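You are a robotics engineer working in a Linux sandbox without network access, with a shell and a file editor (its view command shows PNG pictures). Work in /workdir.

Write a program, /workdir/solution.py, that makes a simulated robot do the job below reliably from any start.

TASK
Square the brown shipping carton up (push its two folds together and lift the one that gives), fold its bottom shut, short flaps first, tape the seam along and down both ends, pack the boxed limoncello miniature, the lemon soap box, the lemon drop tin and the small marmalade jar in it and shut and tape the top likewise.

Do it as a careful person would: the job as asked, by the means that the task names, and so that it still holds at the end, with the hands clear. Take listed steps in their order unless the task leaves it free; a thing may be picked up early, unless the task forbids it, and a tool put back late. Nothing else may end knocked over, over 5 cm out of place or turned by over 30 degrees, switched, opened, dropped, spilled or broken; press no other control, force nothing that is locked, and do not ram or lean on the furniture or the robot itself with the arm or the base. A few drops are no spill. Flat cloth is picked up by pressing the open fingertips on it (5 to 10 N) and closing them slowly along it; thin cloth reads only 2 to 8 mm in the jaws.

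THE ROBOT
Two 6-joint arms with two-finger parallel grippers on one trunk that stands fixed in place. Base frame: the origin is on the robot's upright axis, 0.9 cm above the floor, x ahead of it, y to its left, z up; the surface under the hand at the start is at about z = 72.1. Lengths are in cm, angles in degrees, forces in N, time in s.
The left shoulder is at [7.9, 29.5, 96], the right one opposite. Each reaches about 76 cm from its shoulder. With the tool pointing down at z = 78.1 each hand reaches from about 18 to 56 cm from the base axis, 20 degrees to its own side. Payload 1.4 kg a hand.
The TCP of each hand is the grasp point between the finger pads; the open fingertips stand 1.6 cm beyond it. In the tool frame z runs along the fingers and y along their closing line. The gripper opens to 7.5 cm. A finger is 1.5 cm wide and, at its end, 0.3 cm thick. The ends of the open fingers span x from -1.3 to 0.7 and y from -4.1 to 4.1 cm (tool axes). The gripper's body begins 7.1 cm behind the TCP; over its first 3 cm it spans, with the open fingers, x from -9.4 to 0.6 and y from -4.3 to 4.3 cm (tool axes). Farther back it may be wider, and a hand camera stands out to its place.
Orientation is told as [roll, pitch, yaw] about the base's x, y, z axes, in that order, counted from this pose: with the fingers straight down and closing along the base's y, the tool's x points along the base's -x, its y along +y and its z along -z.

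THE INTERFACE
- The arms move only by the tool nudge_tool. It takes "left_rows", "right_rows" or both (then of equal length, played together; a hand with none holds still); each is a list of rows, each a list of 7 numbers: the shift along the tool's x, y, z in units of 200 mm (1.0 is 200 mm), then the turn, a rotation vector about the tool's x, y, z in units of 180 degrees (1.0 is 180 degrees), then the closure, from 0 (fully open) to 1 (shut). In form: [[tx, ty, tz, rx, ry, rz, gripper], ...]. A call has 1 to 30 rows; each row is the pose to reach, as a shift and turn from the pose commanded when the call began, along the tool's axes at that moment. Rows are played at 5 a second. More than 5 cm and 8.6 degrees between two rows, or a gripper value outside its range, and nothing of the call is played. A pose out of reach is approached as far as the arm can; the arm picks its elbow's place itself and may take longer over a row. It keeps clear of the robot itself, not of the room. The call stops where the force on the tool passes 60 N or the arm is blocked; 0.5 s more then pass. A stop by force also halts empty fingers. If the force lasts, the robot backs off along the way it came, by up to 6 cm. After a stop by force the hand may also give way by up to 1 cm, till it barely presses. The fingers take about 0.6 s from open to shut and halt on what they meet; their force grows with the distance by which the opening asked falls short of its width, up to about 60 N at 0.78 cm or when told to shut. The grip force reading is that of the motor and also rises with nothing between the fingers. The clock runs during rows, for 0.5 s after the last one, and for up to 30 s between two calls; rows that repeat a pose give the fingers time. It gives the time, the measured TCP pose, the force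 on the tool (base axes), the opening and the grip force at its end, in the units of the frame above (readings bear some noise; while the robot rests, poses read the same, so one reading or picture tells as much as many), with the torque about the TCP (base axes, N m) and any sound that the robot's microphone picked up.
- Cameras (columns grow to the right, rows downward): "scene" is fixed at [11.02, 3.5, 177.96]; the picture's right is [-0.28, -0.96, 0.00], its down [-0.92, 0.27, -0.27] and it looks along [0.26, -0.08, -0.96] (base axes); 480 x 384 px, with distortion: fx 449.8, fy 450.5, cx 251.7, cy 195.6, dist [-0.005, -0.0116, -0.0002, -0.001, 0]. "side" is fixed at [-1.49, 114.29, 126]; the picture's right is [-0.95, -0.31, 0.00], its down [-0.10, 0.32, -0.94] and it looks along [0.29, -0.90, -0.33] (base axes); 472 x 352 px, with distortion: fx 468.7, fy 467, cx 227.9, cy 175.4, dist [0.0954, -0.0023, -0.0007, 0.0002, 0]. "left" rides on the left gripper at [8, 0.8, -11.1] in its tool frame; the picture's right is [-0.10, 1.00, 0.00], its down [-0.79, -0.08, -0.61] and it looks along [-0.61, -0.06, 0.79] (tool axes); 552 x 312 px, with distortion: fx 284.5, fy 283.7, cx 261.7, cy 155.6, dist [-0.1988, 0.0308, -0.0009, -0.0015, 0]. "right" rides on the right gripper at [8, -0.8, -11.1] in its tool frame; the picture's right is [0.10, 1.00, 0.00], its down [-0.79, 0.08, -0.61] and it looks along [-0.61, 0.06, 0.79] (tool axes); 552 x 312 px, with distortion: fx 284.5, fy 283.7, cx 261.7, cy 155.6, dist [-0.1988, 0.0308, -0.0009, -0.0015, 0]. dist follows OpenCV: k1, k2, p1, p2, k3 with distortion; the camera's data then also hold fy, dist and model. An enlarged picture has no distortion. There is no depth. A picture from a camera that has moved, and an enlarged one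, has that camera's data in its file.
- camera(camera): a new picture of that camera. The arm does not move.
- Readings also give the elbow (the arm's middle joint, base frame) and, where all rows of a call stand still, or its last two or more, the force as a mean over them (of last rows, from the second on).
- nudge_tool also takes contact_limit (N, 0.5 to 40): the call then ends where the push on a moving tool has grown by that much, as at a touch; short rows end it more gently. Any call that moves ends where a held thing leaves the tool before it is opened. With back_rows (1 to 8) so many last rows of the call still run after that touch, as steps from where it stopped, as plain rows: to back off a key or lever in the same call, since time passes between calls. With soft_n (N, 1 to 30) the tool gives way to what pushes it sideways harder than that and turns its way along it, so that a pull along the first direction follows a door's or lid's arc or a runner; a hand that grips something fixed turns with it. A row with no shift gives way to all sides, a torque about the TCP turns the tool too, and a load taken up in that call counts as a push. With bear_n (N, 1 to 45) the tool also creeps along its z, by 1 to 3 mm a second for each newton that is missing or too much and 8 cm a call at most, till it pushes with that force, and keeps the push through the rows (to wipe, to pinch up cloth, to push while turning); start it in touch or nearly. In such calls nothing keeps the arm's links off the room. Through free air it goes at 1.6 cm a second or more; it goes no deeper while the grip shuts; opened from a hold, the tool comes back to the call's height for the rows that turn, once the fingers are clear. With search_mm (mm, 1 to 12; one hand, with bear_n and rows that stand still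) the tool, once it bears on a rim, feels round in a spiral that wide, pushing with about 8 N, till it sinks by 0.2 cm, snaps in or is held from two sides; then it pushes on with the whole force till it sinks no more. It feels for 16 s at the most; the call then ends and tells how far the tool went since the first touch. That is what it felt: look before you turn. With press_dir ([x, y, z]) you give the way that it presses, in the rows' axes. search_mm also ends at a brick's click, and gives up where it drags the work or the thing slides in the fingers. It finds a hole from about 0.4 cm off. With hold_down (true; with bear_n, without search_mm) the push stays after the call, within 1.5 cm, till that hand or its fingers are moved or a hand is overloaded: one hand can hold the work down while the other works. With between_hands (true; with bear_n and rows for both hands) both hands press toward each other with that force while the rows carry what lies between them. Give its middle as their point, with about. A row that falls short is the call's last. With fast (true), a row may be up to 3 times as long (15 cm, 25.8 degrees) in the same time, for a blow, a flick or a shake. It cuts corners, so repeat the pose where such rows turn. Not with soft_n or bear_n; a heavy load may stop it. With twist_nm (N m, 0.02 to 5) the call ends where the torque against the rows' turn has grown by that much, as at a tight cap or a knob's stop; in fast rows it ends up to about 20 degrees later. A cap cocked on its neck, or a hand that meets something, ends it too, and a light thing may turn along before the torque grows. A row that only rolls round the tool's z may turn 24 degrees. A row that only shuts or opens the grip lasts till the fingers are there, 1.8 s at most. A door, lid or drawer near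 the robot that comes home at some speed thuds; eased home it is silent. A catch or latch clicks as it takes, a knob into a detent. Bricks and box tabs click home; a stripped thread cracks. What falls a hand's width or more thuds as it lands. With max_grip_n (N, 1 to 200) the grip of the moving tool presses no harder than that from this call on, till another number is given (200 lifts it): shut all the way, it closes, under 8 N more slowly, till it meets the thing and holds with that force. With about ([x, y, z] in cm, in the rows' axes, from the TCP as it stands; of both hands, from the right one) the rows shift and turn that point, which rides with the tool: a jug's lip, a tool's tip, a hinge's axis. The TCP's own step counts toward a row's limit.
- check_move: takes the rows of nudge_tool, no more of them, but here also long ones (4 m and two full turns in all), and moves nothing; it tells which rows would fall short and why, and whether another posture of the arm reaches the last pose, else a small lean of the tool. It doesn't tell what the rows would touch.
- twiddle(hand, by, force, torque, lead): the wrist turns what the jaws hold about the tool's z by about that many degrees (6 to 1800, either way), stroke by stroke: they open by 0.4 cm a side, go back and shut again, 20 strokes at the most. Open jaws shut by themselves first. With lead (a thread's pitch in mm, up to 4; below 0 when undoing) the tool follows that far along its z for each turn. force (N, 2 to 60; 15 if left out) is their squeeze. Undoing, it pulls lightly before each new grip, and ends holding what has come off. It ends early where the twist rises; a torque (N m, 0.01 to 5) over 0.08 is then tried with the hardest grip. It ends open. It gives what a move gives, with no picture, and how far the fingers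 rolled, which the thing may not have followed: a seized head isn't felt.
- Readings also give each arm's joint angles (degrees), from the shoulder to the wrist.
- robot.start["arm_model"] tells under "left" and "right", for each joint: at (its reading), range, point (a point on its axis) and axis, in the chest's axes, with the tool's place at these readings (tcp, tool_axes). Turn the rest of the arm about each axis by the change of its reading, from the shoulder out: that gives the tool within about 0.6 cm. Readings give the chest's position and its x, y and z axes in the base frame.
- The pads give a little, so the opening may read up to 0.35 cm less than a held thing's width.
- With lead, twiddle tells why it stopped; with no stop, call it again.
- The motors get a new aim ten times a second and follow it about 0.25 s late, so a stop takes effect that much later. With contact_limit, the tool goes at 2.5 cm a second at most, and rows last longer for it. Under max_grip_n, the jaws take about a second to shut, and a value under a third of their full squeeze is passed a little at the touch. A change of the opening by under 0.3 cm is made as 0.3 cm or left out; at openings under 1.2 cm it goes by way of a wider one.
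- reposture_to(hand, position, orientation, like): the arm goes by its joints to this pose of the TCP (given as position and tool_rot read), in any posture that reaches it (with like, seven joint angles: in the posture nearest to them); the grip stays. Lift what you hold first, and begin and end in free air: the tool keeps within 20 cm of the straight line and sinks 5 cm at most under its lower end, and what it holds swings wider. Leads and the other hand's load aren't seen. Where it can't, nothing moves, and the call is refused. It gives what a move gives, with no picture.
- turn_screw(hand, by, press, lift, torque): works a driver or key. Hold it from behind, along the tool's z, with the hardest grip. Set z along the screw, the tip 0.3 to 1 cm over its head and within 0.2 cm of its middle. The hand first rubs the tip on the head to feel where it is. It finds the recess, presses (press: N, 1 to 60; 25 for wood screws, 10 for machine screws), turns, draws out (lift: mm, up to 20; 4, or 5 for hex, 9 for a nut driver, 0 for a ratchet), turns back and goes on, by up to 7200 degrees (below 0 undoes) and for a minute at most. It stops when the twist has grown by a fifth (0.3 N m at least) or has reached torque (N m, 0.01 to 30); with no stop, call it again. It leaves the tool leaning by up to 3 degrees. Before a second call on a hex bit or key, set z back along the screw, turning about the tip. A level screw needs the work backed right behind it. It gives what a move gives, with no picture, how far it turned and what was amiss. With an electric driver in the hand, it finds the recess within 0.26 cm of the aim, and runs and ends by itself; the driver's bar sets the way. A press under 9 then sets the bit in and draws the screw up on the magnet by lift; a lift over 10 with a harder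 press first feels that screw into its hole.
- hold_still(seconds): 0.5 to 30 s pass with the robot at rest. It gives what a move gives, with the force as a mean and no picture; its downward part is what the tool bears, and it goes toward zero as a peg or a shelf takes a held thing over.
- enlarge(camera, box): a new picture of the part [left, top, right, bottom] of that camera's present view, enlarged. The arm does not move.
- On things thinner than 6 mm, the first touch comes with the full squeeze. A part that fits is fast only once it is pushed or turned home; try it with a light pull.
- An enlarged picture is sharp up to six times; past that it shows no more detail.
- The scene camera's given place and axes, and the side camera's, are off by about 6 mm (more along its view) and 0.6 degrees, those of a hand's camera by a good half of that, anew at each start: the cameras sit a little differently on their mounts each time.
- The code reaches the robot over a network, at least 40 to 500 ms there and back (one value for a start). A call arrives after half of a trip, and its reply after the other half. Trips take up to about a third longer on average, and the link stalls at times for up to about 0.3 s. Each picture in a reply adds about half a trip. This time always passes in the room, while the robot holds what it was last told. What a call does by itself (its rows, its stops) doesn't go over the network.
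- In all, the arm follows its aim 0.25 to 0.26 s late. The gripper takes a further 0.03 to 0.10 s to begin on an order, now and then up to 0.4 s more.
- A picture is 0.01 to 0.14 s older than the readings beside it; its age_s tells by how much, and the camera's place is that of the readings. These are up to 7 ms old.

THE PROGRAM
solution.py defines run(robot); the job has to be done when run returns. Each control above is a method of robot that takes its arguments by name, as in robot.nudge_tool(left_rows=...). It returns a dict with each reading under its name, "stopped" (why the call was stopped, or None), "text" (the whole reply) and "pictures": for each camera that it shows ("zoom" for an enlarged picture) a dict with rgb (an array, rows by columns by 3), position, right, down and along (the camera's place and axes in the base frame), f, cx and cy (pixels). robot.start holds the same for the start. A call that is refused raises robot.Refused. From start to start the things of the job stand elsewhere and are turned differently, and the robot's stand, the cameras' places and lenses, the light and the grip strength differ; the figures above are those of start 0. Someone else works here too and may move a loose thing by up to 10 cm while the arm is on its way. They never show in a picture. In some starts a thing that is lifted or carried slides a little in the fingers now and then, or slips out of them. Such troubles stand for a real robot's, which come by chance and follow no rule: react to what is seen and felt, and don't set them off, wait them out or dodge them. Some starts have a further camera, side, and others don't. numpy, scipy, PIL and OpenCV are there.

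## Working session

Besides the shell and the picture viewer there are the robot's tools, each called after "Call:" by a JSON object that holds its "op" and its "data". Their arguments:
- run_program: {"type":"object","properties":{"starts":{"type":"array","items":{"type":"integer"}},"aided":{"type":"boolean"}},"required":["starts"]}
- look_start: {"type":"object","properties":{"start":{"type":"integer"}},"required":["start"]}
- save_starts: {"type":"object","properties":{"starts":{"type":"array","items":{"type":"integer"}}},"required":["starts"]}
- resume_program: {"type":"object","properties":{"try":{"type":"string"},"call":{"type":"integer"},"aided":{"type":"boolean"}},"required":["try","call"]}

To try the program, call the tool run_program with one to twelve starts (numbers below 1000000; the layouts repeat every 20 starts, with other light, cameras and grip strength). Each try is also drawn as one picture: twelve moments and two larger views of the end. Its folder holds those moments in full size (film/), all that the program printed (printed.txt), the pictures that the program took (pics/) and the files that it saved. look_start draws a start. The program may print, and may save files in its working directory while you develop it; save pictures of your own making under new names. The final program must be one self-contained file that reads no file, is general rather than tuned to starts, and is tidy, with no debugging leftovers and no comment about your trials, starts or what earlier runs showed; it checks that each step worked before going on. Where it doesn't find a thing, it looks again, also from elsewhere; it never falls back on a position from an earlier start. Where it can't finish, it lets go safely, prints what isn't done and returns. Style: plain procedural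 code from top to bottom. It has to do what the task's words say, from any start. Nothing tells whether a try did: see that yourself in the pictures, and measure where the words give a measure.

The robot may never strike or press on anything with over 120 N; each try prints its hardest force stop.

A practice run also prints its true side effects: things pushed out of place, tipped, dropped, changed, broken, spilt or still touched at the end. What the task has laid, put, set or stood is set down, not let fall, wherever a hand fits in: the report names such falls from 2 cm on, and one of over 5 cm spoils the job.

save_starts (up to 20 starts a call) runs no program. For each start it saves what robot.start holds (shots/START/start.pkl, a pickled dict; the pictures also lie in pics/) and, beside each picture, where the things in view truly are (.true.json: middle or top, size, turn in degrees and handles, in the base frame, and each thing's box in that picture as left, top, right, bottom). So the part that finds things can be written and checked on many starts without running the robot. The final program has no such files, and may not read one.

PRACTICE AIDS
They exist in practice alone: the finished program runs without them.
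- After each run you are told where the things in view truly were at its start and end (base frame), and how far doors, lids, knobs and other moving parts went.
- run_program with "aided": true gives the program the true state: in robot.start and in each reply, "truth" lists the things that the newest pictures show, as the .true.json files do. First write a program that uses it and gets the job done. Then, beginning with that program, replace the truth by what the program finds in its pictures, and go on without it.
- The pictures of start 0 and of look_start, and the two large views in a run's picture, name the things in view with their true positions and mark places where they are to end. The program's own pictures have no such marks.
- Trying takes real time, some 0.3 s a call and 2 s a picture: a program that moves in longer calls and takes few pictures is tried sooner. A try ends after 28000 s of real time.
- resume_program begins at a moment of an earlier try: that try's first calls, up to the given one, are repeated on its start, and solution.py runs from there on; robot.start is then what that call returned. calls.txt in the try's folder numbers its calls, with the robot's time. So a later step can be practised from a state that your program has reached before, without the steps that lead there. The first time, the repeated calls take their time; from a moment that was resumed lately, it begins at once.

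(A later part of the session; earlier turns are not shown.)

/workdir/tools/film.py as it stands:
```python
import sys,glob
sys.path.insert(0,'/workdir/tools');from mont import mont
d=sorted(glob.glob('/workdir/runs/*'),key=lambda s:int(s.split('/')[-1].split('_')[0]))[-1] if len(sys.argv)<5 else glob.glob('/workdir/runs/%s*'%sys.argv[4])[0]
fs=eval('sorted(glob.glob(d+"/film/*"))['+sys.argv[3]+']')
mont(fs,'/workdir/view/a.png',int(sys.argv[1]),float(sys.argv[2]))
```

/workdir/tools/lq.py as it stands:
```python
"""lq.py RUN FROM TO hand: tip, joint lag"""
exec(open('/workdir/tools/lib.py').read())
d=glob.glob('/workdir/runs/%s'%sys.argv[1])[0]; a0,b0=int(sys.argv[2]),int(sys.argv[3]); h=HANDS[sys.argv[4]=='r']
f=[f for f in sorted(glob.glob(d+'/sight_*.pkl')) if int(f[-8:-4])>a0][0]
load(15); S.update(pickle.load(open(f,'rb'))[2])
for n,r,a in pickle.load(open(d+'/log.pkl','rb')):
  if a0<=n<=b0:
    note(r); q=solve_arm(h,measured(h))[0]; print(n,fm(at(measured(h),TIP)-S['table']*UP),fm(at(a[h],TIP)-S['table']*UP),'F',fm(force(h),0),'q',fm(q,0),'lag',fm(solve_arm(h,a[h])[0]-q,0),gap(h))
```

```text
truly, at the start (base frame, cm): brown shipping carton middle [49.3, -6.8, 72.6], turned -31.0 degrees; boxed limoncello miniature middle [35.6, 30.7, 75.1], turned -175.0 degrees; brown shipping carton inside top [47.0, -10.6, 80.3], turned -31.0 degrees; lemon soap box middle [35.2, 39.7, 74.7], turned -175.0 degrees; lemon drop tin middle [40.8, 19.7, 74.7], turned -178.0 degrees; small marmalade jar middle [31.2, 19.3, 75.4], turned -178.0 degrees; order board middle [35.7, 28.6, 72.8], turned -178.0 degrees; brown shipping carton left bottom flap middle [41.9, -12.2, 73.2], turned to 0.0 degrees (shut 90.0, open 0.0); brown shipping carton front bottom flap middle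 [44.7, -14.3, 72.6], turned to 0.0 degrees (shut 90.0, open 0.0); brown shipping carton left wall middle [46.3, -4.9, 73.2], turned to 2.0 degrees (shut 90.0, open 0.0); brown shipping carton left top flap middle [50.8, 2.3, 73.2], turned to 0.0 degrees (shut 90.0, open 0.0); brown shipping carton front top flap middle [54.0, 0.8, 72.6], turned to 0.0 degrees (shut 90.0, open 0.0); brown shipping carton back bottom flap middle [57.5, -22.2, 73.5], turned to 0.0 degrees (shut 90.0, open 0.0); brown shipping carton back wall middle [62.1, -14.6, 73.5], turned to 178.0 degrees (shut 90.0, open 0.0)
truly, at the end (base frame, cm): brown shipping carton middle [62.2, -6.9, 77.6], turned -36.0 degrees; boxed limoncello miniature middle [58.9, -8.2, 74.9], turned -31.0 degrees; brown shipping carton inside top [57.6, -13.1, 73.2], turned -36.0 degrees; lemon soap box middle [52.6, -11.2, 74.6], turned 142.0 degrees; lemon drop tin middle [52.8, -10.9, 77.5], turned -29.0 degrees; small marmalade jar middle [58.4, -14.7, 75.1], turned 32.0 degrees
truly, parts that move: brown shipping carton left bottom flap turns from 90 (shut) to 0 (open) degrees: 0 at the start, -0.6 to 152.9 on the way, 89.7 at the end; brown shipping carton front bottom flap turns from 90 (shut) to 0 (open) degrees: 0 at the start, -2.3 to 90.3 on the way, 90 at the end; brown shipping carton left wall turns from 90 (shut) to 0 (open) degrees: 2 at the start, 2 to 135 on the way, 88.1 at the end; brown shipping carton left top flap turns from 90 (shut) to 0 (open) degrees: 0 at the start, -53.7 to 114.7 on the way, 90 at the end; brown shipping carton front top flap turns from 90 (shut) to 0 (open) degrees: 0 at the start, -1.4 to 90.3 on the way, 90.2 at the end; brown shipping carton back bottom flap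 turns from 90 (shut) to 0 (open) degrees: 0 at the start, -1.6 to 90.3 on the way, 90 at the end; brown shipping carton back wall turns from 90 (shut) to 0 (open) degrees: 178 at the start, 45 to 178 on the way, 91.9 at the end; brown shipping carton back top flap turns from 90 (shut) to 0 (open) degrees: 0 at the start, -2.2 to 90.3 on the way, 90.3 at the end
[ WARN:0@1283.568] global loadsave.cpp:1063 imwrite_ Unsupported depth image for selected encoder is fallbacked to CV_8U.
Trouble: the arms would meet
Trouble: the arms would meet
Trouble: the arms would meet
Trouble: a hand met something
Not done: tape the top, put the tape gun back

start 14: the program ran to its end; ended at 1724 s after 932 calls; force stops 0; side effects: order mini broken; order board was pushed out of place; order gun is still touched; picture: runs/083_start14/film.png
truly, at the start (base frame, cm): brown shipping carton middle [39.8, -17.6, 73.2], turned -66.0 degrees; boxed limoncello miniature middle [44.1, 11.1, 75.9], turned 61.0 degrees; brown shipping carton inside top [35.7, -19.5, 80.9], turned -66.0 degrees; lemon soap box middle [51.5, 6.4, 75.4], turned 61.0 degrees; lemon drop tin middle [32.4, 13.0, 75.4], turned 58.0 degrees; small marmalade jar middle [37.3, 20.8, 75.9], turned 58.0 degrees; order board middle [42.3, 12.2, 73.4], turned 58.0 degrees; brown shipping carton left bottom flap middle [30.6, -17.9, 73.8], turned to 0.0 degrees (shut 90.0, open 0.0); brown shipping carton left wall middle [38.3, -14.4, 73.8], turned to 2.0 degrees (shut 90.0, open 0.0); brown shipping carton front bottom flap middle [31.7, -21.3, 73.2], turned to 0.0 degrees (shut 90.0, open 0.0); brown shipping carton left top flap middle [46.1, -10.9, 73.8], turned to 0.0 degrees (shut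 90.0, open 0.0); brown shipping carton front top flap middle [47.9, -14.0, 73.2], turned to 0.0 degrees (shut 90.0, open 0.0); brown shipping carton back bottom flap middle [37.8, -35.0, 74.1], turned to 0.0 degrees (shut 90.0, open 0.0); brown shipping carton back wall middle [45.9, -31.3, 74.1], turned to 178.0 degrees (shut 90.0, open 0.0); brown shipping carton back top flap middle [54.0, -27.6, 74.1], turned to 0.0 degrees (shut 90.0, open 0.0); brown shipping carton right top flap middle [55.1, -31.0, 73.5], turned to -0.0 degrees (shut 90.0, open 0.0)
truly, at the end (base frame, cm): brown shipping carton middle [61.8, -9.1, 78.3], turned -70.0 degrees; boxed limoncello miniature middle [58.2, -7.4, 75.7], turned 114.0 degrees; brown shipping carton inside top [54.6, -11.8, 73.8], turned -70.0 degrees; lemon soap box middle [50.8, -6.6, 75.3], turned 110.0 degrees; lemon drop tin middle [51.2, -7.0, 78.4], turned 39.0 degrees; small marmalade jar middle [53.7, -12.7, 75.4], turned -151.0 degrees; brown shipping carton front top flap middle [58.9, -10.2, 85.6], turned to 52.8 degrees (shut 90.0, open 0.0); blue tape gun middle [53.9, -20.9, 100.3], turned -81.0 degrees; brown shipping carton left top flap middle [52.2, -5.1, 83.0], turned to 88.6 degrees (shut 90.0, open 0.0); brown shipping carton left wall middle [50.7, -1.5, 78.3], turned to 87.9 degrees (shut 90.0, open 0.0); brown shipping carton left bottom flap middle [52.2, -5.1, 73.6], turned to 89.7 degrees (shut 90.0, open 0.0); brown shipping carton front bottom flap middle [58.2, -10.4, 73.2], turned to 90.0 degrees (shut 90.0, open 0.0); brown shipping carton right top flap middle [57.1, -19.0, 83.2], turned to 85.9 degrees (shut 90.0, open 0.0); brown shipping carton back top flap middle [46.7, -15.3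, 87.0], turned to -13.5 degrees (shut 90.0, open 0.0); brown shipping carton back bottom flap middle [51.1, -13.6, 73.2], turned to 90.0 degrees (shut 90.0, open 0.0); brown shipping carton back wall middle [47.5, -14.9, 78.3], turned to 92.1 degrees (shut 90.0, open 0.0)
truly, parts that move: brown shipping carton left bottom flap turns from 90 (shut) to 0 (open) degrees: 0 at the start, -3.7 to 154.1 on the way, 89.7 at the end; brown shipping carton left wall turns from 90 (shut) to 0 (open) degrees: 2 at the start, 2 to 135 on the way, 87.9 at the end; brown shipping carton front bottom flap turns from 90 (shut) to 0 (open) degrees: 0 at the start, -3 to 90.3 on the way, 90 at the end; brown shipping carton left top flap turns from 90 (shut) to 0 (open) degrees: 0 at the start, -57.7 to 106.8 on the way, 88.6 at the end; brown shipping carton front top flap turns from 90 (shut) to 0 (open) degrees: 0 at the start, -1 to 90.4 on the way, 52.8 at the end; brown shipping carton back bottom flap turns from 90 (shut) to 0 (open) degrees: 0 at the start, -2.3 to 90.3 on the way, 90 at the end; brown shipping carton back wall turns from 90 (shut) to 0 (open) degrees: 178 at the start, 45 to 178 on the way, 92.1 at the end; brown shipping carton back top flap turns from 90 (shut) to 0 (open) degrees: 0 at the start, -54.5 to 90.3 on the way, -13.5 at the end
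[ WARN:0@1089.075] global loadsave.cpp:1063 imwrite_ Unsupported depth image for selected encoder is fallbacked to CV_8U.
Trouble: a thing slipped out of the fingers
Trouble: a hand met something
Trouble: the left hand cannot reach where it should go
Trouble: the left hand cannot reach where it should go
Trouble: the left hand cannot reach where it should go
Not done: tape the top, put the tape gun back

start 15: the program ran to its end; ended at 1996 s after 918 calls; force stops 0; side effects: none; picture: runs/083_start15/film.png
truly, at the start (base frame, cm): brown shipping carton middle [49.6, -11.7, 72.2], turned -96.0 degrees; boxed limoncello miniature middle [62.2, 21.3, 74.7], turned 172.0 degrees; brown shipping carton inside top [45.1, -11.2, 79.9], turned -96.0 degrees; lemon soap box middle [63.9, 29.9, 74.3], turned 172.0 degrees; lemon drop tin middle [64.5, 9.8, 74.2], turned 169.0 degrees; small marmalade jar middle [55.7, 11.5, 74.8], turned 169.0 degrees; brown shipping carton front bottom flap middle [40.7, -10.8, 72.2], turned to 0.0 degrees (shut 90.0, open 0.0); brown shipping carton back bottom flap middle [39.2, -25.7, 73.1], turned to 0.0 degrees (shut 90.0, open 0.0); brown shipping carton left bottom flap middle [41.5, -7.3, 72.8], turned to 0.0 degrees (shut 90.0, open 0.0); brown shipping carton back wall middle [48.0, -26.6, 73.1], turned to 178.0 degrees (shut 90.0, open 0.0); brown shipping carton left wall middle [49.9, -8.2, 72.8], turned to 2.0 degrees (shut 90.0, open 0.0); terracotta tile middle [45.8, 64.3, 72.5], turned -88.0 degrees; brown shipping carton front top flap middle [58.4, -12.6, 72.2], turned to 0.0 degrees (shut 90.0, open 0.0); brown shipping carton left top flap middle [58.4, -9.1, 72.8], turned to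 0.0 degrees (shut 90.0, open 0.0); brown shipping carton back top flap middle [56.9, -27.5, 73.1], turned to 0.0 degrees (shut 90.0, open 0.0); folded blue t-shirt middle [65.2, 64.1, 77.2], turned -87.0 degrees
truly, at the end (base frame, cm): brown shipping carton middle [55.3, -10.4, 77.2], turned -55.0 degrees; boxed limoncello miniature middle [52.5, -10.2, 74.7], turned -54.0 degrees; brown shipping carton inside top [49.0, -14.8, 72.8], turned -55.0 degrees; lemon soap box middle [45.2, -11.5, 74.3], turned -56.0 degrees; lemon drop tin middle [45.7, -12.2, 77.2], turned -26.0 degrees; small marmalade jar middle [48.8, -17.2, 74.6], turned 69.0 degrees
truly, parts that move: brown shipping carton front bottom flap turns from 90 (shut) to 0 (open) degrees: 0 at the start, -2.5 to 90.3 on the way, 90 at the end; brown shipping carton back bottom flap turns from 90 (shut) to 0 (open) degrees: 0 at the start, -1.9 to 90.3 on the way, 90 at the end; brown shipping carton left bottom flap turns from 90 (shut) to 0 (open) degrees: 0 at the start, -0.2 to 152.3 on the way, 89.7 at the end; brown shipping carton back wall turns from 90 (shut) to 0 (open) degrees: 178 at the start, 45 to 178 on the way, 91.9 at the end; brown shipping carton left wall turns from 90 (shut) to 0 (open) degrees: 2 at the start, 2 to 135 on the way, 88.1 at the end; brown shipping carton front top flap turns from 90 (shut) to 0 (open) degrees: 0 at the start, -6.4 to 90.3 on the way, 90.3 at the end; brown shipping carton left top flap turns from 90 (shut) to 0 (open) degrees: 0 at the start, -62.2 to 108.4 on the way, 90 at the end; brown shipping carton back top flap turns from 90 (shut) to 0 (open) degrees: 0 at the start, -2.1 to 90.3 on the way, 90.3 at the end
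[ WARN:0@1193.092] global loadsave.cpp:1063 imwrite_ Unsupported depth image for selected encoder is fallbacked to CV_8U.
The carton is packed, and taped at both ends.

start 16: the program ran to its end; ended at 1388 s after 604 calls; force stops 0; side effects: none; picture: runs/083_start16/film.png
truly, at the start (base frame, cm): brown shipping carton middle [39.3, -18.8, 73.0], turned -67.0 degrees; boxed limoncello miniature middle [45.1, 11.9, 75.6], turned -35.0 degrees; brown shipping carton inside top [35.2, -20.5, 80.7], turned -67.0 degrees; lemon soap box middle [39.9, 5.1, 75.1], turned -35.0 degrees; lemon drop tin middle [47.8, 23.3, 75.2], turned -38.0 degrees; small marmalade jar middle [55.4, 17.4, 75.8], turned -38.0 degrees; brown shipping carton left wall middle [37.9, -15.5, 73.7], turned to 2.0 degrees (shut 90.0, open 0.0); brown shipping carton left bottom flap middle [30.1, -18.9, 73.7], turned to 0.0 degrees (shut 90.0, open 0.0); terracotta tile middle [38.3, 55.7, 73.3], turned -87.0 degrees; brown shipping carton front bottom flap middle [31.1, -22.3, 73.0], turned to 0.0 degrees (shut 90.0, open 0.0); brown shipping carton left top flap middle [45.7, -12.2, 73.7], turned to 0.0 degrees (shut 90.0, open 0.0); brown shipping carton front top flap middle [47.4, -15.3, 73.0], turned to 0.0 degrees (shut 90.0, open 0.0); brown shipping carton back wall middle [45.2, -32.5, 73.9], turned to 178.0 degrees (shut 90.0, open 0.0); brown shipping carton back bottom flap middle [37.0, -36.0, 73.9], turned to 0.0 degrees (shut 90.0, open 0.0); folded blue t-shirt middle [57.8, 55.7, 78.0], turned -87.0 degrees; folded blue t-shirt middle [57.9, 55.2, 75.9], turned -86.0 degrees
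truly, at the end (base frame, cm): brown shipping carton middle [49.2, -26.9, 78.1], turned -80.0 degrees; boxed limoncello miniature middle [28.0, -46.9, 74.8], turned 142.0 degrees; brown shipping carton inside top [41.6, -28.2, 73.6], turned -80.0 degrees; lemon soap box middle [39.9, 5.1, 75.1], turned -35.0 degrees; lemon drop tin middle [47.8, 23.3, 75.2], turned -38.0 degrees; small marmalade jar middle [55.4, 17.4, 75.8], turned -38.0 degrees; brown shipping carton back top flap middle [34.1, -30.1, 87.0], turned to -0.7 degrees (shut 90.0, open 0.0); brown shipping carton right top flap middle [43.9, -41.3, 86.1], turned to -27.8 degrees (shut 90.0, open 0.0); brown shipping carton front top flap middle [49.1, -26.9, 87.0], turned to 1.3 degrees (shut 90.0, open 0.0); brown shipping carton back wall middle [34.1, -30.1, 78.1], turned to 92.5 degrees (shut 90.0, open 0.0); brown shipping carton left top flap middle [39.4, -15.6, 86.1], turned to -30.2 degrees (shut 90.0, open 0.0); brown shipping carton right wall middle [43.5, -39.5, 78.1], turned to 87.5 degrees (shut 90.0, open 0.0)
truly, parts that move: brown shipping carton left wall turns from 90 (shut) to 0 (open) degrees: 2 at the start, 2 to 135 on the way, 87.5 at the end; brown shipping carton left bottom flap turns from 90 (shut) to 0 (open) degrees: 0 at the start, -0.5 to 156.3 on the way, 89.9 at the end; brown shipping carton front bottom flap turns from 90 (shut) to 0 (open) degrees: 0 at the start, -4.3 to 90.3 on the way, 90.1 at the end; brown shipping carton left top flap turns from 90 (shut) to 0 (open) degrees: 0 at the start, -60.3 to 0 on the way, -30.2 at the end; brown shipping carton front top flap turns from 90 (shut) to 0 (open) degrees: 0 at the start, -1.2 to 4.2 on the way, 1.3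 at the end; brown shipping carton back wall turns from 90 (shut) to 0 (open) degrees: 178 at the start, 45 to 178 on the way, 92.5 at the end; brown shipping carton back bottom flap turns from 90 (shut) to 0 (open) degrees: 0 at the start, -4.5 to 90.3 on the way, 90.2 at the end; brown shipping carton back top flap turns from 90 (shut) to 0 (open) degrees: 0 at the start, -2.3 to 3.6 on the way, -0.7 at the end
[ WARN:0@1124.496] global loadsave.cpp:1063 imwrite_ Unsupported depth image for selected encoder is fallbacked to CV_8U.
Trouble: the limoncello is not to be seen
Trouble: the limoncello is not to be seen
Trouble: the limoncello is not to be seen
Not done: pack the goods, fold the top shut, tape the top, put the tape gun back

start 17: the program ran to its end; ended at 2036 s after 1080 calls; force stops 0; side effects: none; picture: runs/083_start17/film.png
truly, at the start (base frame, cm): boxed limoncello miniature middle [29.3, 21.7, 74.9], turned -64.0 degrees; brown shipping carton inside top [33.3, -11.3, 79.9], turned 14.0 degrees; lemon soap box middle [22.0, 18.5, 74.4], turned -64.0 degrees; lemon drop tin middle [36.4, 30.0, 74.4], turned -67.0 degrees; small marmalade jar middle [40.2, 21.2, 74.9], turned -67.0 degrees; brown shipping carton left wall middle [28.8, -7.8, 72.9], turned to 2.0 degrees (shut 90.0, open 0.0); brown shipping carton left bottom flap middle [30.9, -16.1, 72.9], turned to 0.0 degrees (shut 90.0, open 0.0); order board middle [31.0, 22.4, 72.5], turned -67.0 degrees; brown shipping carton front bottom flap middle [34.4, -15.6, 72.3], turned to 0.0 degrees (shut 90.0, open 0.0); brown shipping carton left top flap middle [26.7, 0.4, 72.9], turned to 0.0 degrees (shut 90.0, open 0.0); brown shipping carton front top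 flap middle [30.0, 1.6, 72.3], turned to 0.0 degrees (shut 90.0, open 0.0); brown shipping carton back wall middle [46.8, -3.3, 73.2], turned to 178.0 degrees (shut 90.0, open 0.0); brown shipping carton back bottom flap middle [49.0, -11.9, 73.2], turned to 0.0 degrees (shut 90.0, open 0.0); brown shipping carton back top flap middle [44.6, 5.4, 73.2], turned to 0.0 degrees (shut 90.0, open 0.0); brown shipping carton right top flap middle [48.1, 5.8, 72.5], turned to -0.0 degrees (shut 90.0, open 0.0); lemon print tea towel middle [70.2, 33.9, 73.9], its own corners [[78.8, 37.6, 72.2], [64.3, 44.0, 72.2], [67.4, 18.9, 72.2], [84.1, 35.5, 72.2]], 31% lying open
truly, at the end (base frame, cm): brown shipping carton middle [54.4, -2.2, 77.3], turned -38.0 degrees; boxed limoncello miniature middle [51.1, -2.5, 74.7], turned 141.0 degrees; brown shipping carton inside top [49.6, -8.2, 72.9], turned -38.0 degrees; lemon soap box middle [44.6, -6.1, 74.4], turned -38.0 degrees; lemon drop tin middle [45.2, -6.5, 77.5], turned 150.0 degrees; small marmalade jar middle [50.8, -9.8, 74.6], turned 130.0 degrees
truly, parts that move: brown shipping carton left wall turns from 90 (shut) to 0 (open) degrees: 2 at the start, 2 to 135 on the way, 88.7 at the end; brown shipping carton left bottom flap turns from 90 (shut) to 0 (open) degrees: 0 at the start, -0.1 to 155.4 on the way, 89.7 at the end; brown shipping carton front bottom flap turns from 90 (shut) to 0 (open) degrees: 0 at the start, -6.4 to 90.3 on the way, 90 at the end; brown shipping carton left top flap turns from 90 (shut) to 0 (open) degrees: 0 at the start, -58.3 to 108.1 on the way, 90 at the end; brown shipping carton front top flap turns from 90 (shut) to 0 (open) degrees: 0 at the start, -1.6 to 90.3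 on the way, 90.3 at the end; brown shipping carton back wall turns from 90 (shut) to 0 (open) degrees: 178 at the start, 45 to 178 on the way, 91.3 at the end; brown shipping carton back bottom flap turns from 90 (shut) to 0 (open) degrees: 0 at the start, -5.9 to 90.3 on the way, 90 at the end; brown shipping carton back top flap turns from 90 (shut) to 0 (open) degrees: 0 at the start, -2.1 to 90.3 on the way, 90.3 at the end
[ WARN:0@1385.256] global loadsave.cpp:1063 imwrite_ Unsupported depth image for selected encoder is fallbacked to CV_8U.
The carton is packed, and taped at both ends.

start 2: the program ran to its end; ended at 1471 s after 629 calls; force stops 0; side effects: none; picture: runs/083_start2/film.png
truly, at the start (base frame, cm): brown shipping carton middle [34.8, -30.2, 72.5], turned -95.0 degrees; boxed limoncello miniature middle [58.3, -7.5, 75.1], turned 59.0 degrees; brown shipping carton inside top [30.3, -29.8, 80.2], turned -95.0 degrees; lemon soap box middle [64.9, -11.9, 74.7], turned 59.0 degrees; lemon drop tin middle [47.7, -5.9, 74.6], turned 56.0 degrees; small marmalade jar middle [52.9, 1.8, 75.1], turned 56.0 degrees; brown shipping carton back wall middle [33.5, -45.1, 73.4], turned to 178.0 degrees (shut 90.0, open 0.0); brown shipping carton back bottom flap middle [24.6, -44.3, 73.4], turned to 0.0 degrees (shut 90.0, open 0.0); brown shipping carton back top flap middle [42.3, -45.9, 73.4], turned to 0.0 degrees (shut 90.0, open 0.0); brown shipping carton left wall middle [35.1, -26.7, 73.2], turned to 2.0 degrees (shut 90.0, open 0.0); brown shipping carton front bottom flap middle [25.9, -29.4, 72.5], turned to 0.0 degrees (shut 90.0, open 0.0); brown shipping carton front top flap middle [43.6, -30.9, 72.5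], turned to 0.0 degrees (shut 90.0, open 0.0); brown shipping carton left bottom flap middle [26.6, -25.9, 73.2], turned to 0.0 degrees (shut 90.0, open 0.0); brown shipping carton left top flap middle [43.5, -27.4, 73.2], turned to 0.0 degrees (shut 90.0, open 0.0); blue tape gun middle [34.9, -72.0, 75.3], turned -5.0 degrees; order board middle [56.8, -6.4, 72.7], turned 56.0 degrees
truly, at the end (base frame, cm): brown shipping carton middle [51.3, -25.4, 77.6], turned -77.0 degrees; boxed limoncello miniature middle [36.1, -41.4, 74.3], turned -50.0 degrees; brown shipping carton inside top [43.8, -27.2, 73.1], turned -77.0 degrees; lemon soap box middle [64.9, -11.9, 74.7], turned 59.0 degrees; lemon drop tin middle [47.6, -5.9, 74.6], turned 56.0 degrees; small marmalade jar middle [52.8, 1.8, 75.1], turned 56.0 degrees; brown shipping carton back top flap middle [36.6, -29.5, 86.5], turned to 1.6 degrees (shut 90.0, open 0.0); brown shipping carton right top flap middle [46.9, -39.9, 85.7], turned to -24.8 degrees (shut 90.0, open 0.0); brown shipping carton front top flap middle [51.2, -25.4, 86.5], turned to 1.1 degrees (shut 90.0, open 0.0); brown shipping carton back wall middle [36.5, -29.5, 77.6], turned to 92.6 degrees (shut 90.0, open 0.0); brown shipping carton left top flap middle [40.8, -14.7, 85.6], turned to -30.0 degrees (shut 90.0, open 0.0)
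truly, parts that move: brown shipping carton back wall turns from 90 (shut) to 0 (open) degrees: 178 at the start, 45 to 178 on the way, 92.6 at the end; brown shipping carton back bottom flap turns from 90 (shut) to 0 (open) degrees: 0 at the start, -2.1 to 90.3 on the way, 90.2 at the end; brown shipping carton back top flap turns from 90 (shut) to 0 (open) degrees: 0 at the start, -1.6 to 15.2 on the way, 1.6 at the end; brown shipping carton left wall turns from 90 (shut) to 0 (open) degrees: 2 at the start, 2 to 135 on the way, 87.4 at the end; brown shipping carton front bottom flap turns from 90 (shut) to 0 (open) degrees: 0 at the start, -2.2 to 90.3 on the way, 90.1 at the end; brown shipping carton front top flap turns from 90 (shut) to 0 (open) degrees: 0 at the start, -0.4 to 6.9 on the way, 1.1 at the end; brown shipping carton left bottom flap turns from 90 (shut) to 0 (open) degrees: 0 at the start, -0.4 to 153.1 on the way, 89.9 at the end; brown shipping carton left top flap turns from 90 (shut) to 0 (open) degrees: 0 at the start, -58.5 to 2.4 on the way, -30 at the end
[ WARN:0@1296.499] global loadsave.cpp:1063 imwrite_ Unsupported depth image for selected encoder is fallbacked to CV_8U.
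Trouble: the limoncello is not to be seen
Trouble: the limoncello is not to be seen
Trouble: the limoncello is not to be seen
Not done: pack the goods, fold the top shut, tape the top, put the tape gun back

start 7: the program ran to its end; ended at 760 s after 319 calls; force stops 0; side effects: none; picture: runs/083_start7/film.png
truly, at the start (base frame, cm): brown shipping carton middle [44.1, -1.3, 73.7], turned -75.0 degrees; boxed limoncello miniature middle [42.2, 30.9, 76.2], turned 155.0 degrees; brown shipping carton inside top [39.8, -2.5, 81.4], turned -75.0 degrees; lemon soap box middle [46.1, 38.3, 75.8], turned 155.0 degrees; lemon drop tin middle [41.4, 19.6, 75.7], turned 152.0 degrees; small marmalade jar middle [33.2, 23.9, 76.3], turned 152.0 degrees; brown shipping carton left bottom flap middle [35.0, -0.1, 74.4], turned to 0.0 degrees (shut 90.0, open 0.0); order board middle [41.2, 29.1, 73.9], turned 152.0 degrees; brown shipping carton front bottom flap middle [35.5, -3.6, 73.7], turned to 0.0 degrees (shut 90.0, open 0.0); brown shipping carton left wall middle [43.2, 2.0, 74.4], turned to 2.0 degrees (shut 90.0, open 0.0); brown shipping carton back bottom flap middle [39.4, -18.1, 74.6], turned to 0.0 degrees (shut 90.0, open 0.0); brown shipping carton left top flap middle [51.4, 4.2, 74.4], turned to 0.0 degrees (shut 90.0, open 0.0); brown shipping carton back wall middle [48.0, -15.8, 74.6], turned to 178.0 degrees (shut 90.0, open 0.0); brown shipping carton front top flap middle [52.7, 1.0, 73.7], turned to 0.0 degrees (shut 90.0, open 0.0); brown shipping carton back top flap middle [56.6, -13.5, 74.6], turned to 0.0 degrees (shut 90.0, open 0.0)
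truly, at the end (base frame, cm): brown shipping carton middle [47.1, 33.5, 78.7], turned -68.0 degrees; boxed limoncello miniature middle [42.2, 30.9, 76.2], turned 155.0 degrees; brown shipping carton inside top [45.7, 31.7, 87.3], turned -68.0 degrees; lemon soap box middle [46.1, 38.3, 75.8], turned 156.0 degrees; lemon drop tin middle [41.4, 19.6, 75.7], turned 152.0 degrees; small marmalade jar middle [33.2, 23.9, 76.3], turned 152.0 degrees; brown shipping carton left bottom flap middle [38.7, 39.0, 89.6], turned to 0.3 degrees (shut 90.0, open 0.0); brown shipping carton back bottom flap middle [45.4, 27.0, 95.2], turned to -0.2 degrees (shut 90.0, open 0.0); brown shipping carton left wall middle [46.1, 42.3, 87.1], turned to 77.4 degrees (shut 90.0, open 0.0); brown shipping carton back wall middle [53.2, 30.4, 92.5], turned to 102.6 degrees (shut 90.0, open 0.0); brown shipping carton front bottom flap middle [39.4, 30.1, 81.4], turned to -0.0 degrees (shut 90.0, open 0.0); brown shipping carton left top flap middle [53.5, 45.6, 84.6], turned to 0.0 degrees (shut 90.0, open 0.0); brown shipping carton right bottom flap middle [46.8, 18.4, 86.6], turned to 0.0 degrees (shut 90.0, open 0.0); brown shipping carton back top flap middle [60.9, 33.9, 89.9], turned to 0.5 degrees (shut 90.0, open 0.0)
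truly, parts that move: brown shipping carton left bottom flap turns from 90 (shut) to 0 (open) degrees: 0 at the start, 0 to 0.5 on the way, 0.3 at the end; brown shipping carton front bottom flap turns from 90 (shut) to 0 (open) degrees: 0 at the start, -0.1 to 0.2 on the way, -0 at the end; brown shipping carton left wall turns from 90 (shut) to 0 (open) degrees: 2 at the start, 2 to 135 on the way, 77.4 at the end; brown shipping carton back bottom flap turns from 90 (shut) to 0 (open) degrees: 0 at the start, -0.2 to 0 on the way, -0.2 at the end; brown shipping carton left top flap turns from 90 (shut) to 0 (open) degrees: 0 at the start, 0 to 0 on the way, 0 at the end; brown shipping carton back wall turns from 90 (shut) to 0 (open) degrees: 178 at the start, 45 to 178 on the way, 102.6 at the end; brown shipping carton front top flap turns from 90 (shut) to 0 (open) degrees: 0 at the start, 0 to 0.2 on the way, 0.2 at the end; brown shipping carton back top flap turns from 90 (shut) to 0 (open) degrees: 0 at the start, 0 to 0.5 on the way, 0.5 at the end
Trouble: the carton is not to be seen
Trouble: the carton is not to be seen
Trouble: the carton is not to be seen
Trouble: the carton is not to be seen
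Trouble: the carton is not to be seen
Trouble: the carton is not to be seen
Trouble: the carton is not to be seen
Trouble: the carton is not to be seen
Not done: fold the bottom shut, tape the bottom, pack the goods, fold the top shut, tape the top, put the tape gun back

start 12: the program ran to its end; ended at 1096 s after 413 calls; force stops 0; side effects: none; picture: runs/083_start12/film.png
truly, at the start (base frame, cm): brown shipping carton middle [25.0, -27.7, 72.8], turned -126.0 degrees; boxed limoncello miniature middle [42.7, -0.6, 75.3], turned -60.0 degrees; brown shipping carton inside top [21.4, -25.1, 80.5], turned -126.0 degrees; lemon soap box middle [35.2, -4.4, 74.9], turned -60.0 degrees; lemon drop tin middle [49.9, 8.0, 74.9], turned -63.0 degrees; small marmalade jar middle [53.9, 0.1, 75.5], turned -63.0 degrees; terracotta tile middle [41.7, 44.4, 73.1], turned -103.0 degrees; folded blue t-shirt middle [60.4, 39.1, 77.8], turned -103.0 degrees; folded blue t-shirt middle [60.4, 38.6, 75.7], turned -102.0 degrees; folded blue t-shirt middle [60.4, 39.2, 73.7], turned -105.0 degrees; brown shipping carton left wall middle [27.1, -24.8, 73.5], turned to 2.0 degrees (shut 90.0, open 0.0); brown shipping carton left top flap middle [34.0, -29.8, 73.5], turned to 0.0 degrees (shut 90.0, open 0.0); brown shipping carton front top flap middle [32.3, -32.8, 72.8], turned to 0.0 degrees (shut 90.0, open 0.0); brown shipping carton left bottom flap middle [20.2, -19.9, 73.5], turned to 0.0 degrees (shut 90.0, open 0.0); brown shipping carton front bottom flap middle [17.8, -22.5, 72.8], turned to 0.0 degrees (shut 90.0, open 0.0); brown shipping carton back wall middle [16.3, -39.9, 73.8], turned to 178.0 degrees (shut 90.0, open 0.0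)
truly, at the end (base frame, cm): brown shipping carton middle [39.8, -28.9, 72.8], turned -99.0 degrees; boxed limoncello miniature middle [42.8, -0.1, 75.3], turned -61.0 degrees; brown shipping carton inside top [35.4, -28.2, 80.5], turned -99.0 degrees; lemon soap box middle [35.3, -3.8, 74.9], turned -61.0 degrees; lemon drop tin middle [50.2, 8.4, 74.9], turned -64.0 degrees; small marmalade jar middle [54.0, 0.5, 75.5], turned -64.0 degrees; brown shipping carton back bottom flap middle [30.6, -29.9, 88.1], turned to -0.9 degrees (shut 90.0, open 0.0); brown shipping carton back wall middle [39.4, -31.3, 88.0], turned to 99.6 degrees (shut 90.0, open 0.0); brown shipping carton back top flap middle [48.2, -32.7, 87.9], turned to 1.1 degrees (shut 90.0, open 0.0); brown shipping carton right bottom flap middle [29.4, -39.8, 80.4], turned to 0.0 degrees (shut 90.0, open 0.0); brown shipping carton right wall middle [37.8, -41.1, 80.4], turned to 80.4 degrees (shut 90.0, open 0.0); brown shipping carton right top flap middle [46.2, -42.5, 80.4], turned to -0.1 degrees (shut 90.0, open 0.0)
truly, parts that move: brown shipping carton left wall turns from 90 (shut) to 0 (open) degrees: 2 at the start, 2 to 135 on the way, 80.4 at the end; brown shipping carton left top flap turns from 90 (shut) to 0 (open) degrees: 0 at the start, 0 to 0 on the way, 0 at the end; brown shipping carton front top flap turns from 90 (shut) to 0 (open) degrees: 0 at the start, 0 to 1.2 on the way, 0.9 at the end; brown shipping carton left bottom flap turns from 90 (shut) to 0 (open) degrees: 0 at the start, -1.5 to 1.2 on the way, 0.3 at the end; brown shipping carton front bottom flap turns from 90 (shut) to 0 (open) degrees: 0 at the start, 0 to 5.4 on the way, 1.2 at the end; brown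 shipping carton back wall turns from 90 (shut) to 0 (open) degrees: 178 at the start, 45 to 178 on the way, 99.6 at the end; brown shipping carton back top flap turns from 90 (shut) to 0 (open) degrees: 0 at the start, 0 to 1.1 on the way, 1.1 at the end; brown shipping carton back bottom flap turns from 90 (shut) to 0 (open) degrees: 0 at the start, -1 to 4.5 on the way, -0.9 at the end
Trouble: the carton does not stand with its bottom up
Trouble: the carton does not stand with its bottom up
Trouble: the carton does not stand with its bottom up
Not done: fold the bottom shut, tape the bottom, pack the goods, fold the top shut, tape the top, put the tape gun back

start 13: the program ran to its end; ended at 2271 s after 1178 calls; force stops 0; side effects: none; picture: runs/083_start13/film.png
truly, at the start (base frame, cm): brown shipping carton middle [38.7, -27.6, 72.3], turned -112.0 degrees; boxed limoncello miniature middle [48.2, 4.4, 74.9], turned 155.0 degrees; brown shipping carton inside top [34.5, -26.0, 80.0], turned -112.0 degrees; lemon soap box middle [52.0, 11.6, 74.5], turned 155.0 degrees; lemon drop tin middle [47.8, -6.7, 74.4], turned 152.0 degrees; small marmalade jar middle [39.1, -2.1, 74.9], turned 152.0 degrees; terracotta tile middle [37.2, 49.5, 72.6], turned -91.0 degrees; folded blue t-shirt middle [56.7, 48.3, 77.3], turned -90.0 degrees; brown shipping carton left bottom flap middle [32.1, -21.2, 73.0], turned to 0.0 degrees (shut 90.0, open 0.0); brown shipping carton front bottom flap middle [30.4, -24.3, 72.3], turned to 0.0 degrees (shut 90.0, open 0.0); folded blue t-shirt middle [56.7, 47.8, 75.2], turned -89.0 degrees; brown shipping carton left wall middle [40.0, -24.3, 73.0], turned to 2.0 degrees (shut 90.0, open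 0.0); folded blue t-shirt middle [56.6, 48.4, 73.2], turned -92.0 degrees; brown shipping carton back bottom flap middle [24.9, -38.2, 73.2], turned to 0.0 degrees (shut 90.0, open 0.0); brown shipping carton back wall middle [33.1, -41.5, 73.2], turned to 178.0 degrees (shut 90.0, open 0.0); brown shipping carton left top flap middle [47.8, -27.5, 73.0], turned to 0.0 degrees (shut 90.0, open 0.0)
truly, at the end (base frame, cm): brown shipping carton middle [51.1, -22.6, 77.4], turned -52.0 degrees; boxed limoncello miniature middle [47.7, -22.5, 74.7], turned -49.0 degrees; brown shipping carton inside top [45.1, -27.3, 72.9], turned -52.0 degrees; lemon soap box middle [41.1, -24.3, 74.4], turned -53.0 degrees; lemon drop tin middle [41.3, -24.6, 77.4], turned -17.0 degrees; small marmalade jar middle [45.4, -30.0, 74.6], turned 104.0 degrees; brown shipping carton back top flap middle [42.4, -30.2, 82.4], turned to 90.3 degrees (shut 90.0, open 0.0); brown shipping carton right top flap middle [49.7, -33.5, 82.1], turned to 90.0 degrees (shut 90.0, open 0.0); brown shipping carton left top flap middle [40.9, -21.7, 82.1], turned to 89.9 degrees (shut 90.0, open 0.0); brown shipping carton back wall middle [39.4, -32.5, 77.4], turned to 92.5 degrees (shut 90.0, open 0.0); brown shipping carton front top flap middle [48.1, -24.9, 82.4], turned to 90.2 degrees (shut 90.0, open 0.0)
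truly, parts that move: brown shipping carton left bottom flap turns from 90 (shut) to 0 (open) degrees: 0 at the start, -0.1 to 155.8 on the way, 89.7 at the end; brown shipping carton front bottom flap turns from 90 (shut) to 0 (open) degrees: 0 at the start, -7.5 to 90.3 on the way, 90 at the end; brown shipping carton left wall turns from 90 (shut) to 0 (open) degrees: 2 at the start, 2 to 135 on the way, 87.5 at the end; brown shipping carton back bottom flap turns from 90 (shut) to 0 (open) degrees: 0 at the start, -8.1 to 90.3 on the way, 90 at the end; brown shipping carton back wall turns from 90 (shut) to 0 (open) degrees: 178 at the start, 45 to 178 on the way, 92.5 at the end; brown shipping carton left top flap turns from 90 (shut) to 0 (open) degrees: 0 at the start, -51.3 to 104 on the way, 89.9 at the end; brown shipping carton front top flap turns from 90 (shut) to 0 (open) degrees: 0 at the start, -2 to 90.2 on the way, 90.2 at the end; brown shipping carton back top flap turns from 90 (shut) to 0 (open) degrees: 0 at the start, -6.9 to 90.3 on the way, 90.3 at the end
[ WARN:0@1340.882] global loadsave.cpp:1063 imwrite_ Unsupported depth image for selected encoder is fallbacked to CV_8U.
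Trouble: the carton is not to be seen
Trouble: a thing slipped out of the fingers
Trouble: the tape does not hold the top shut
Trouble: a thing slipped out of the fingers
Not done: tape the top, put the tape gun back
```

```bash
cd /workdir; for s in 7 9 12; do echo == $s; sed -n '/CHECKPOINT 2/,$p' runs/083_start$s/log.txt | cut -c1-150 | head -24; done
```

```text
== 7
CHECKPOINT 2 call 256 clock 596.3
Trouble: the carton is not to be seen
   FAILED [266] see_carton:1361 < carry_carton:1441 < stand_carton:1501 < shut_bottom:1901
Trouble: the carton is not to be seen
   FAILED [276] see_carton:1361 < take_stock:2147
Trouble: the carton is not to be seen
   FAILED [287] see_carton:1361 < carry_carton:1441 < stand_carton:1501 < shut_bottom:1901
Trouble: the carton is not to be seen
   FAILED [297] see_carton:1361 < take_stock:2147
Trouble: the carton is not to be seen
   FAILED [308] see_carton:1361 < carry_carton:1441 < stand_carton:1501 < shut_bottom:1901
Trouble: the carton is not to be seen
   FAILED [318] see_carton:1361 < take_stock:2147
Not done: fold the bottom shut, tape the bottom, pack the goods, fold the top shut, tape the top, put the tape gun back
== 9
CHECKPOINT 2 call 169 clock 422.8
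[177] carry r 0.6 3-9 to (45 -11 -120) MISSED: (45 -11 -105) a89  sh0.75 | a89 
[185] carry r 0.6 3-9 to (45 -11 -120) MISSED: (45 -11 -106) a89  sh0.77 | a88 
[193] carry r 0.6 3-9 to (45 -11 -121) MISSED: (45 -11 -107) a88  sh0.75 | a88 
[201] carry r 0.6 3-9 to (45 -11 -122) MISSED: (45 -11 -108) a87  sh0.89 | a87 
[209] carry r 0.6 3-9 to (45 -11 -123) MISSED: (45 -10 -109) a87  sh0.87 | a86 
[217] carry r 0.6 3-9 to (45 -10 -124) MISSED: (44 -10 -109) a87  sh0.87 | a86 
Trouble: the carton does not stand with its bottom up
   FAILED [217] stand_carton:1502 < shut_bottom:1901
[225] take_stock: (44 -10 -109) a86  sh0.85 | a86 
[233] carry r 0.6 3-9 to (44 -10 -124) MISSED: (45 -10 -110) a86  sh0.89 | a86 
[241] carry r 0.6 3-9 to (45 -10 -125) MISSED: (45 -10 -110) a86  sh0.86 | a86 
[249] carry r 0.6 3-9 to (45 -10 -125) MISSED: (45 -10 -111) a85  sh0.83 | a85 
[257] carry r 0.6 3-9 to (45 -10 -126) MISSED: (45 -10 -111) a85  sh0.85 | a85 
[273] carry r 0.7 2-9 to (43 -10 -126): (43 -9 -127) a82  sh0.61 | a82 
[291] carry r 0.3 0-9 to (44 -15 -46): (45 -15 -46) a82  sh0.78 | a82 
[300] bend: (44 -15 -49) a85 (27) sh0.79 | a85 lb=27
[309] bend: (44 -15 -51) a86 (30) sh0.68 | a86 rb=28
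   [342] stopped in row 1 (left hand): the force on the tool passed its limit at 77 N (the readings are from after the stop); the commanded pose is no
Trouble: a hand met something
   FAILED [342] play:336 < move:356 < push_flaps:1606 < fold_short_flaps:1885 < shut_bottom:1904
[357] take_stock: (45 -16 -50) a88 (-1 27 -1 28) sh0.60 | a88 bb=-1 fb=-1 lb=71 rb=66
[375] carry r 1.8 0-9 to (44 -15 -46): (44 -15 -46) a88  sh0.63 | a88 lb=71 rb=66
[409] pair (0 4 4): (44 -15 -46) a88 (69 67) sh0.78 | a87 lb=71 rb=66
== 12
CHECKPOINT 2 call 235 clock 634.4
[243] carry r -0.4 3-8 to (43 -31 -107) MISSED: (43 -29 -106) a90  sh0.87 | a89 
[251] carry r -0.5 3-8 to (43 -29 -91) MISSED: (42 -29 -104) a89  sh0.86 | a89 
[259] carry r -0.9 3-8 to (42 -29 -89) MISSED: (41 -29 -102) a89  sh0.79 | a88 
[267] carry r -2.1 3-8 to (41 -29 -117) MISSED: (42 -29 -104) a88  sh0.85 | a87 
[275] carry r -1.5 3-8 to (42 -29 -119) MISSED: (42 -28 -105) a87  sh0.86 | a87 
[283] carry r -1.4 3-8 to (42 -30 -120) MISSED: (42 -28 -106) a86  sh0.85 | a86 
Trouble: the carton does not stand with its bottom up
   FAILED [283] stand_carton:1502 < shut_bottom:1901
[291] take_stock: (42 -28 -106) a86  sh0.85 | a86 
[299] carry r -1.0 3-8 to (42 -30 -91) MISSED: (41 -29 -102) a86  sh0.79 | a86 
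[307] carry r -3.5 3-8 to (41 -29 -87) MISSED: (40 -29 -100) a85  sh0.83 | a85 
[316] carry l -4.9 3-9 to (40 -29 -85) MISSED: (39 -29 -97) a85  sh0.80 | a85 
[325] carry l -6.4 3-9 to (39 -29 -97) MISSED: (39 -30 -98) a83  sh0.79 | a83 
[334] carry l -6.2 3-8 to (39 -30 -98) MISSED: (39 -30 -98) a83  sh0.82 | a82 
[343] carry l -6.6 3-9 to (39 -30 -98) MISSED: (39 -30 -98) a82  sh0.82 | a82 
Trouble: the carton does not stand with its bottom up
   FAILED [343] stand_carton:1502 < shut_bottom:1901
[351] take_stock: (39 -30 -98) a82  sh0.82 | a82 
[360] carry l -6.5 3-8 to (39 -30 -98) MISSED: (39 -30 -98) a82  sh0.81 | a82 
[369] carry l -6.4 3-9 to (39 -30 -98) MISSED: (39 -30 -99) a82  sh0.82 | a81 
[378] carry l -6.4 3-9 to (39 -30 -99) MISSED: (39 -30 -99) a79  sh0.84 | a79 
[387] carry l -5.9 3-9 to (39 -30 -99) MISSED: (39 -30 -99) a80  sh0.82 | a80 
[396] carry l -6.3 3-8 to (39 -30 -99) MISSED: (39 -30 -99) a80  sh0.82 | a80 
```

```bash
cd /workdir; sed -n '/CHECKPOINT 1/,/CHECKPOINT 2/p' runs/083_start7/log.txt | cut -c1-150; python3 tools/lq.py 083_start7 256 264 r | cut -c1-130;  python3 tools/lq.py 083_start7 256 264 l | cut -c1-130; python3 tools/lq.py 083_start9 169 175 r | cut -c1-130; python3 tools/film.py 4 0.62 '[6,7,8,9,10,11]' 083_start7 2>&1 | tail -1; ls runs/083_start7/film runs/083_start7/pics | tail -40 | tr '\n' ' '
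```

```text
CHECKPOINT 1 call 89 clock 228.2
   squaring place (46 -12 -116) 7.8 room 3.6; now (46 -2 -86) 4.7
   check every row is in reach
   squaring place (46 -12 -116) 7.8 room 3.6; now (49 -5 -104) 6.2
   squaring place (46 -12 -116) 7.8 room 3.6; now (49 -6 -108) 6.6
   squaring place (46 -12 -116) 7.8 room 3.6; now (49 -6 -110) 6.6
   squaring place (46 -12 -116) 7.8 room 3.6; now (49 -7 -112) 6.6
   squaring place (46 -12 -116) 7.8 room 3.6; now (49 -7 -113) 6.6
[232] push_folds: (48 -12 -111) a33  sh0.86 | a32 
Trouble: the carton is not to be seen
   FAILED [244] see_carton:1361 < overbend:1266 < square_up:1276
Trouble: the carton is not to be seen
   FAILED [254] see_carton:1361 < take_stock:2147
CHECKPOINT 2 call 256 clock 596.3
256 (28.9 -41.1 43.3) (29.0 -40.9 43.4) F (1 0 0) q (-26 -26 86 69 89 -1) lag (0 0 -0 0 0 0) 2.0
257 (35.9 -1.4 14.8) (35.9 -1.6 14.7) F (1 1 -1) q (67 26 143 -56 139 -59) lag (-0 -0 0 0 -0 0) 6.54
258 (41.8 -2.0 22.4) (41.9 -1.8 22.7) F (-0 -0 -2) q (57 13 135 -38 130 -64) lag (0 0 -1 0 0 -0) 6.54
259 (41.8 -2.0 22.4) (41.9 -1.8 22.7) F (-0 -0 -2) q (57 13 135 -37 129 -64) lag (0 0 -1 0 0 0) 0.0
260 (41.8 -2.1 22.4) (41.8 -2.0 22.4) F (2 3 -1) q (57 13 135 -37 130 -64) lag (0 0 -0 0 0 -0) 0.0
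261 (41.8 -2.0 22.4) (41.8 -2.0 22.4) F (0 -0 -1) q (57 13 135 -37 130 -64) lag (-0 0 -0 0 -0 -0) 6.46
262 (42.1 -2.0 27.4) (41.9 -1.8 27.7) F (1 0 0) q (57 6 129 -24 129 -64) lag (0 -0 -0 -0 0 0) 6.46
263 (29.3 -41.1 43.6) (29.1 -40.8 43.8) F (-1 0 -5) q (-26 -25 86 69 90 -1) lag (1 -0 -1 1 0 1) 6.46
256 (29.0 40.7 43.1) (29.1 40.7 43.3) F (1 1 1) q (-26 -26 88 69 89 -1) lag (0 0 -1 0 -0 0) 2.0
257 (29.0 40.7 43.1) (29.1 40.7 43.3) F (1 -0 1) q (-26 -26 88 69 89 -1) lag (0 0 -1 0 0 0) 2.0
258 (29.0 40.7 43.1) (29.1 40.7 43.3) F (0 1 1) q (-26 -26 88 69 89 -1) lag (0 0 -1 0 -0 0) 2.0
259 (29.0 40.7 43.1) (29.1 40.7 43.3) F (1 0 1) q (-26 -26 88 69 89 -1) lag (0 0 -1 0 -0 0) 2.0
260 (29.0 40.7 43.1) (29.1 40.7 43.3) F (1 -1 1) q (-26 -26 88 69 89 -1) lag (0 0 -1 0 -0 0) 2.0
261 (29.0 40.7 43.1) (29.1 40.7 43.3) F (1 -0 1) q (-26 -26 88 69 89 -1) lag (0 0 -1 0 -0 0) 2.0
262 (29.0 40.7 43.1) (29.1 40.7 43.3) F (1 -0 0) q (-26 -26 88 69 89 -1) lag (0 0 -1 0 0 0) 2.0
263 (29.0 40.7 43.1) (29.1 40.7 43.3) F (0 0 1) q (-26 -26 88 69 89 -1) lag (0 0 -1 0 -0 0) 2.0
169 (29.1 -40.8 45.5) (29.1 -40.8 45.7) F (0 0 -1) q (-25 -25 86 70 89 -0) lag (0 0 -1 0 1 0) 0.0
170 (30.5 -7.7 14.4) (30.6 -7.7 14.3) F (-1 -1 2) q (71 11 153 -30 141 -37) lag (-0 1 -0 -1 0 -0) 6.48
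171 (37.1 -6.6 25.8) (37.1 -6.5 26.1) F (0 -0 -1) q (60 -3 134 -5 132 -48) lag (-0 -0 -0 -0 -0 -0) 6.48
172 (37.1 -6.6 26.0) (37.1 -6.5 26.1) F (0 1 0) q (59 -3 134 -5 132 -48) lag (0 -0 -0 -0 0 -0) 0.0
173 (37.1 -6.6 25.9) (37.1 -6.6 26.0) F (-1 -0 -1) q (59 -3 134 -5 132 -48) lag (0 0 -0 0 0 -0) 0.0
174 (37.1 -6.6 25.9) (37.1 -6.6 26.0) F (-0 0 0) q (59 -3 134 -5 132 -48) lag (0 -0 -0 0 0 0) 6.52
175 (37.2 -6.5 30.8) (37.1 -6.5 31.1) F (0 -2 -2) q (59 -7 126 8 132 -48) lag (0 -0 -0 -0 0 0) 6.52
TypeError: list indices must be integers or slices, not list
313_zoom.json 313_zoom.png 314_scene.json 314_scene.png 315_zoom.json 315_zoom.png 316_scene.json 316_scene.png 324_zoom.json 324_zoom.png 325_scene.json 325_scene.png 326_zoom.json 326_zoom.png 327_scene.json 327_scene.png 334_zoom.json 334_zoom.png 335_scene.json 335_scene.png 336_zoom.json 336_zoom.png 337_scene.json 337_scene.png 345_zoom.json 345_zoom.png 346_scene.json 346_scene.png 347_zoom.json 347_zoom.png 348_scene.json 348_scene.png 355_zoom.json 355_zoom.png 356_scene.json 356_scene.png 357_zoom.json 357_zoom.png 358_scene.json 358_scene.png 
```

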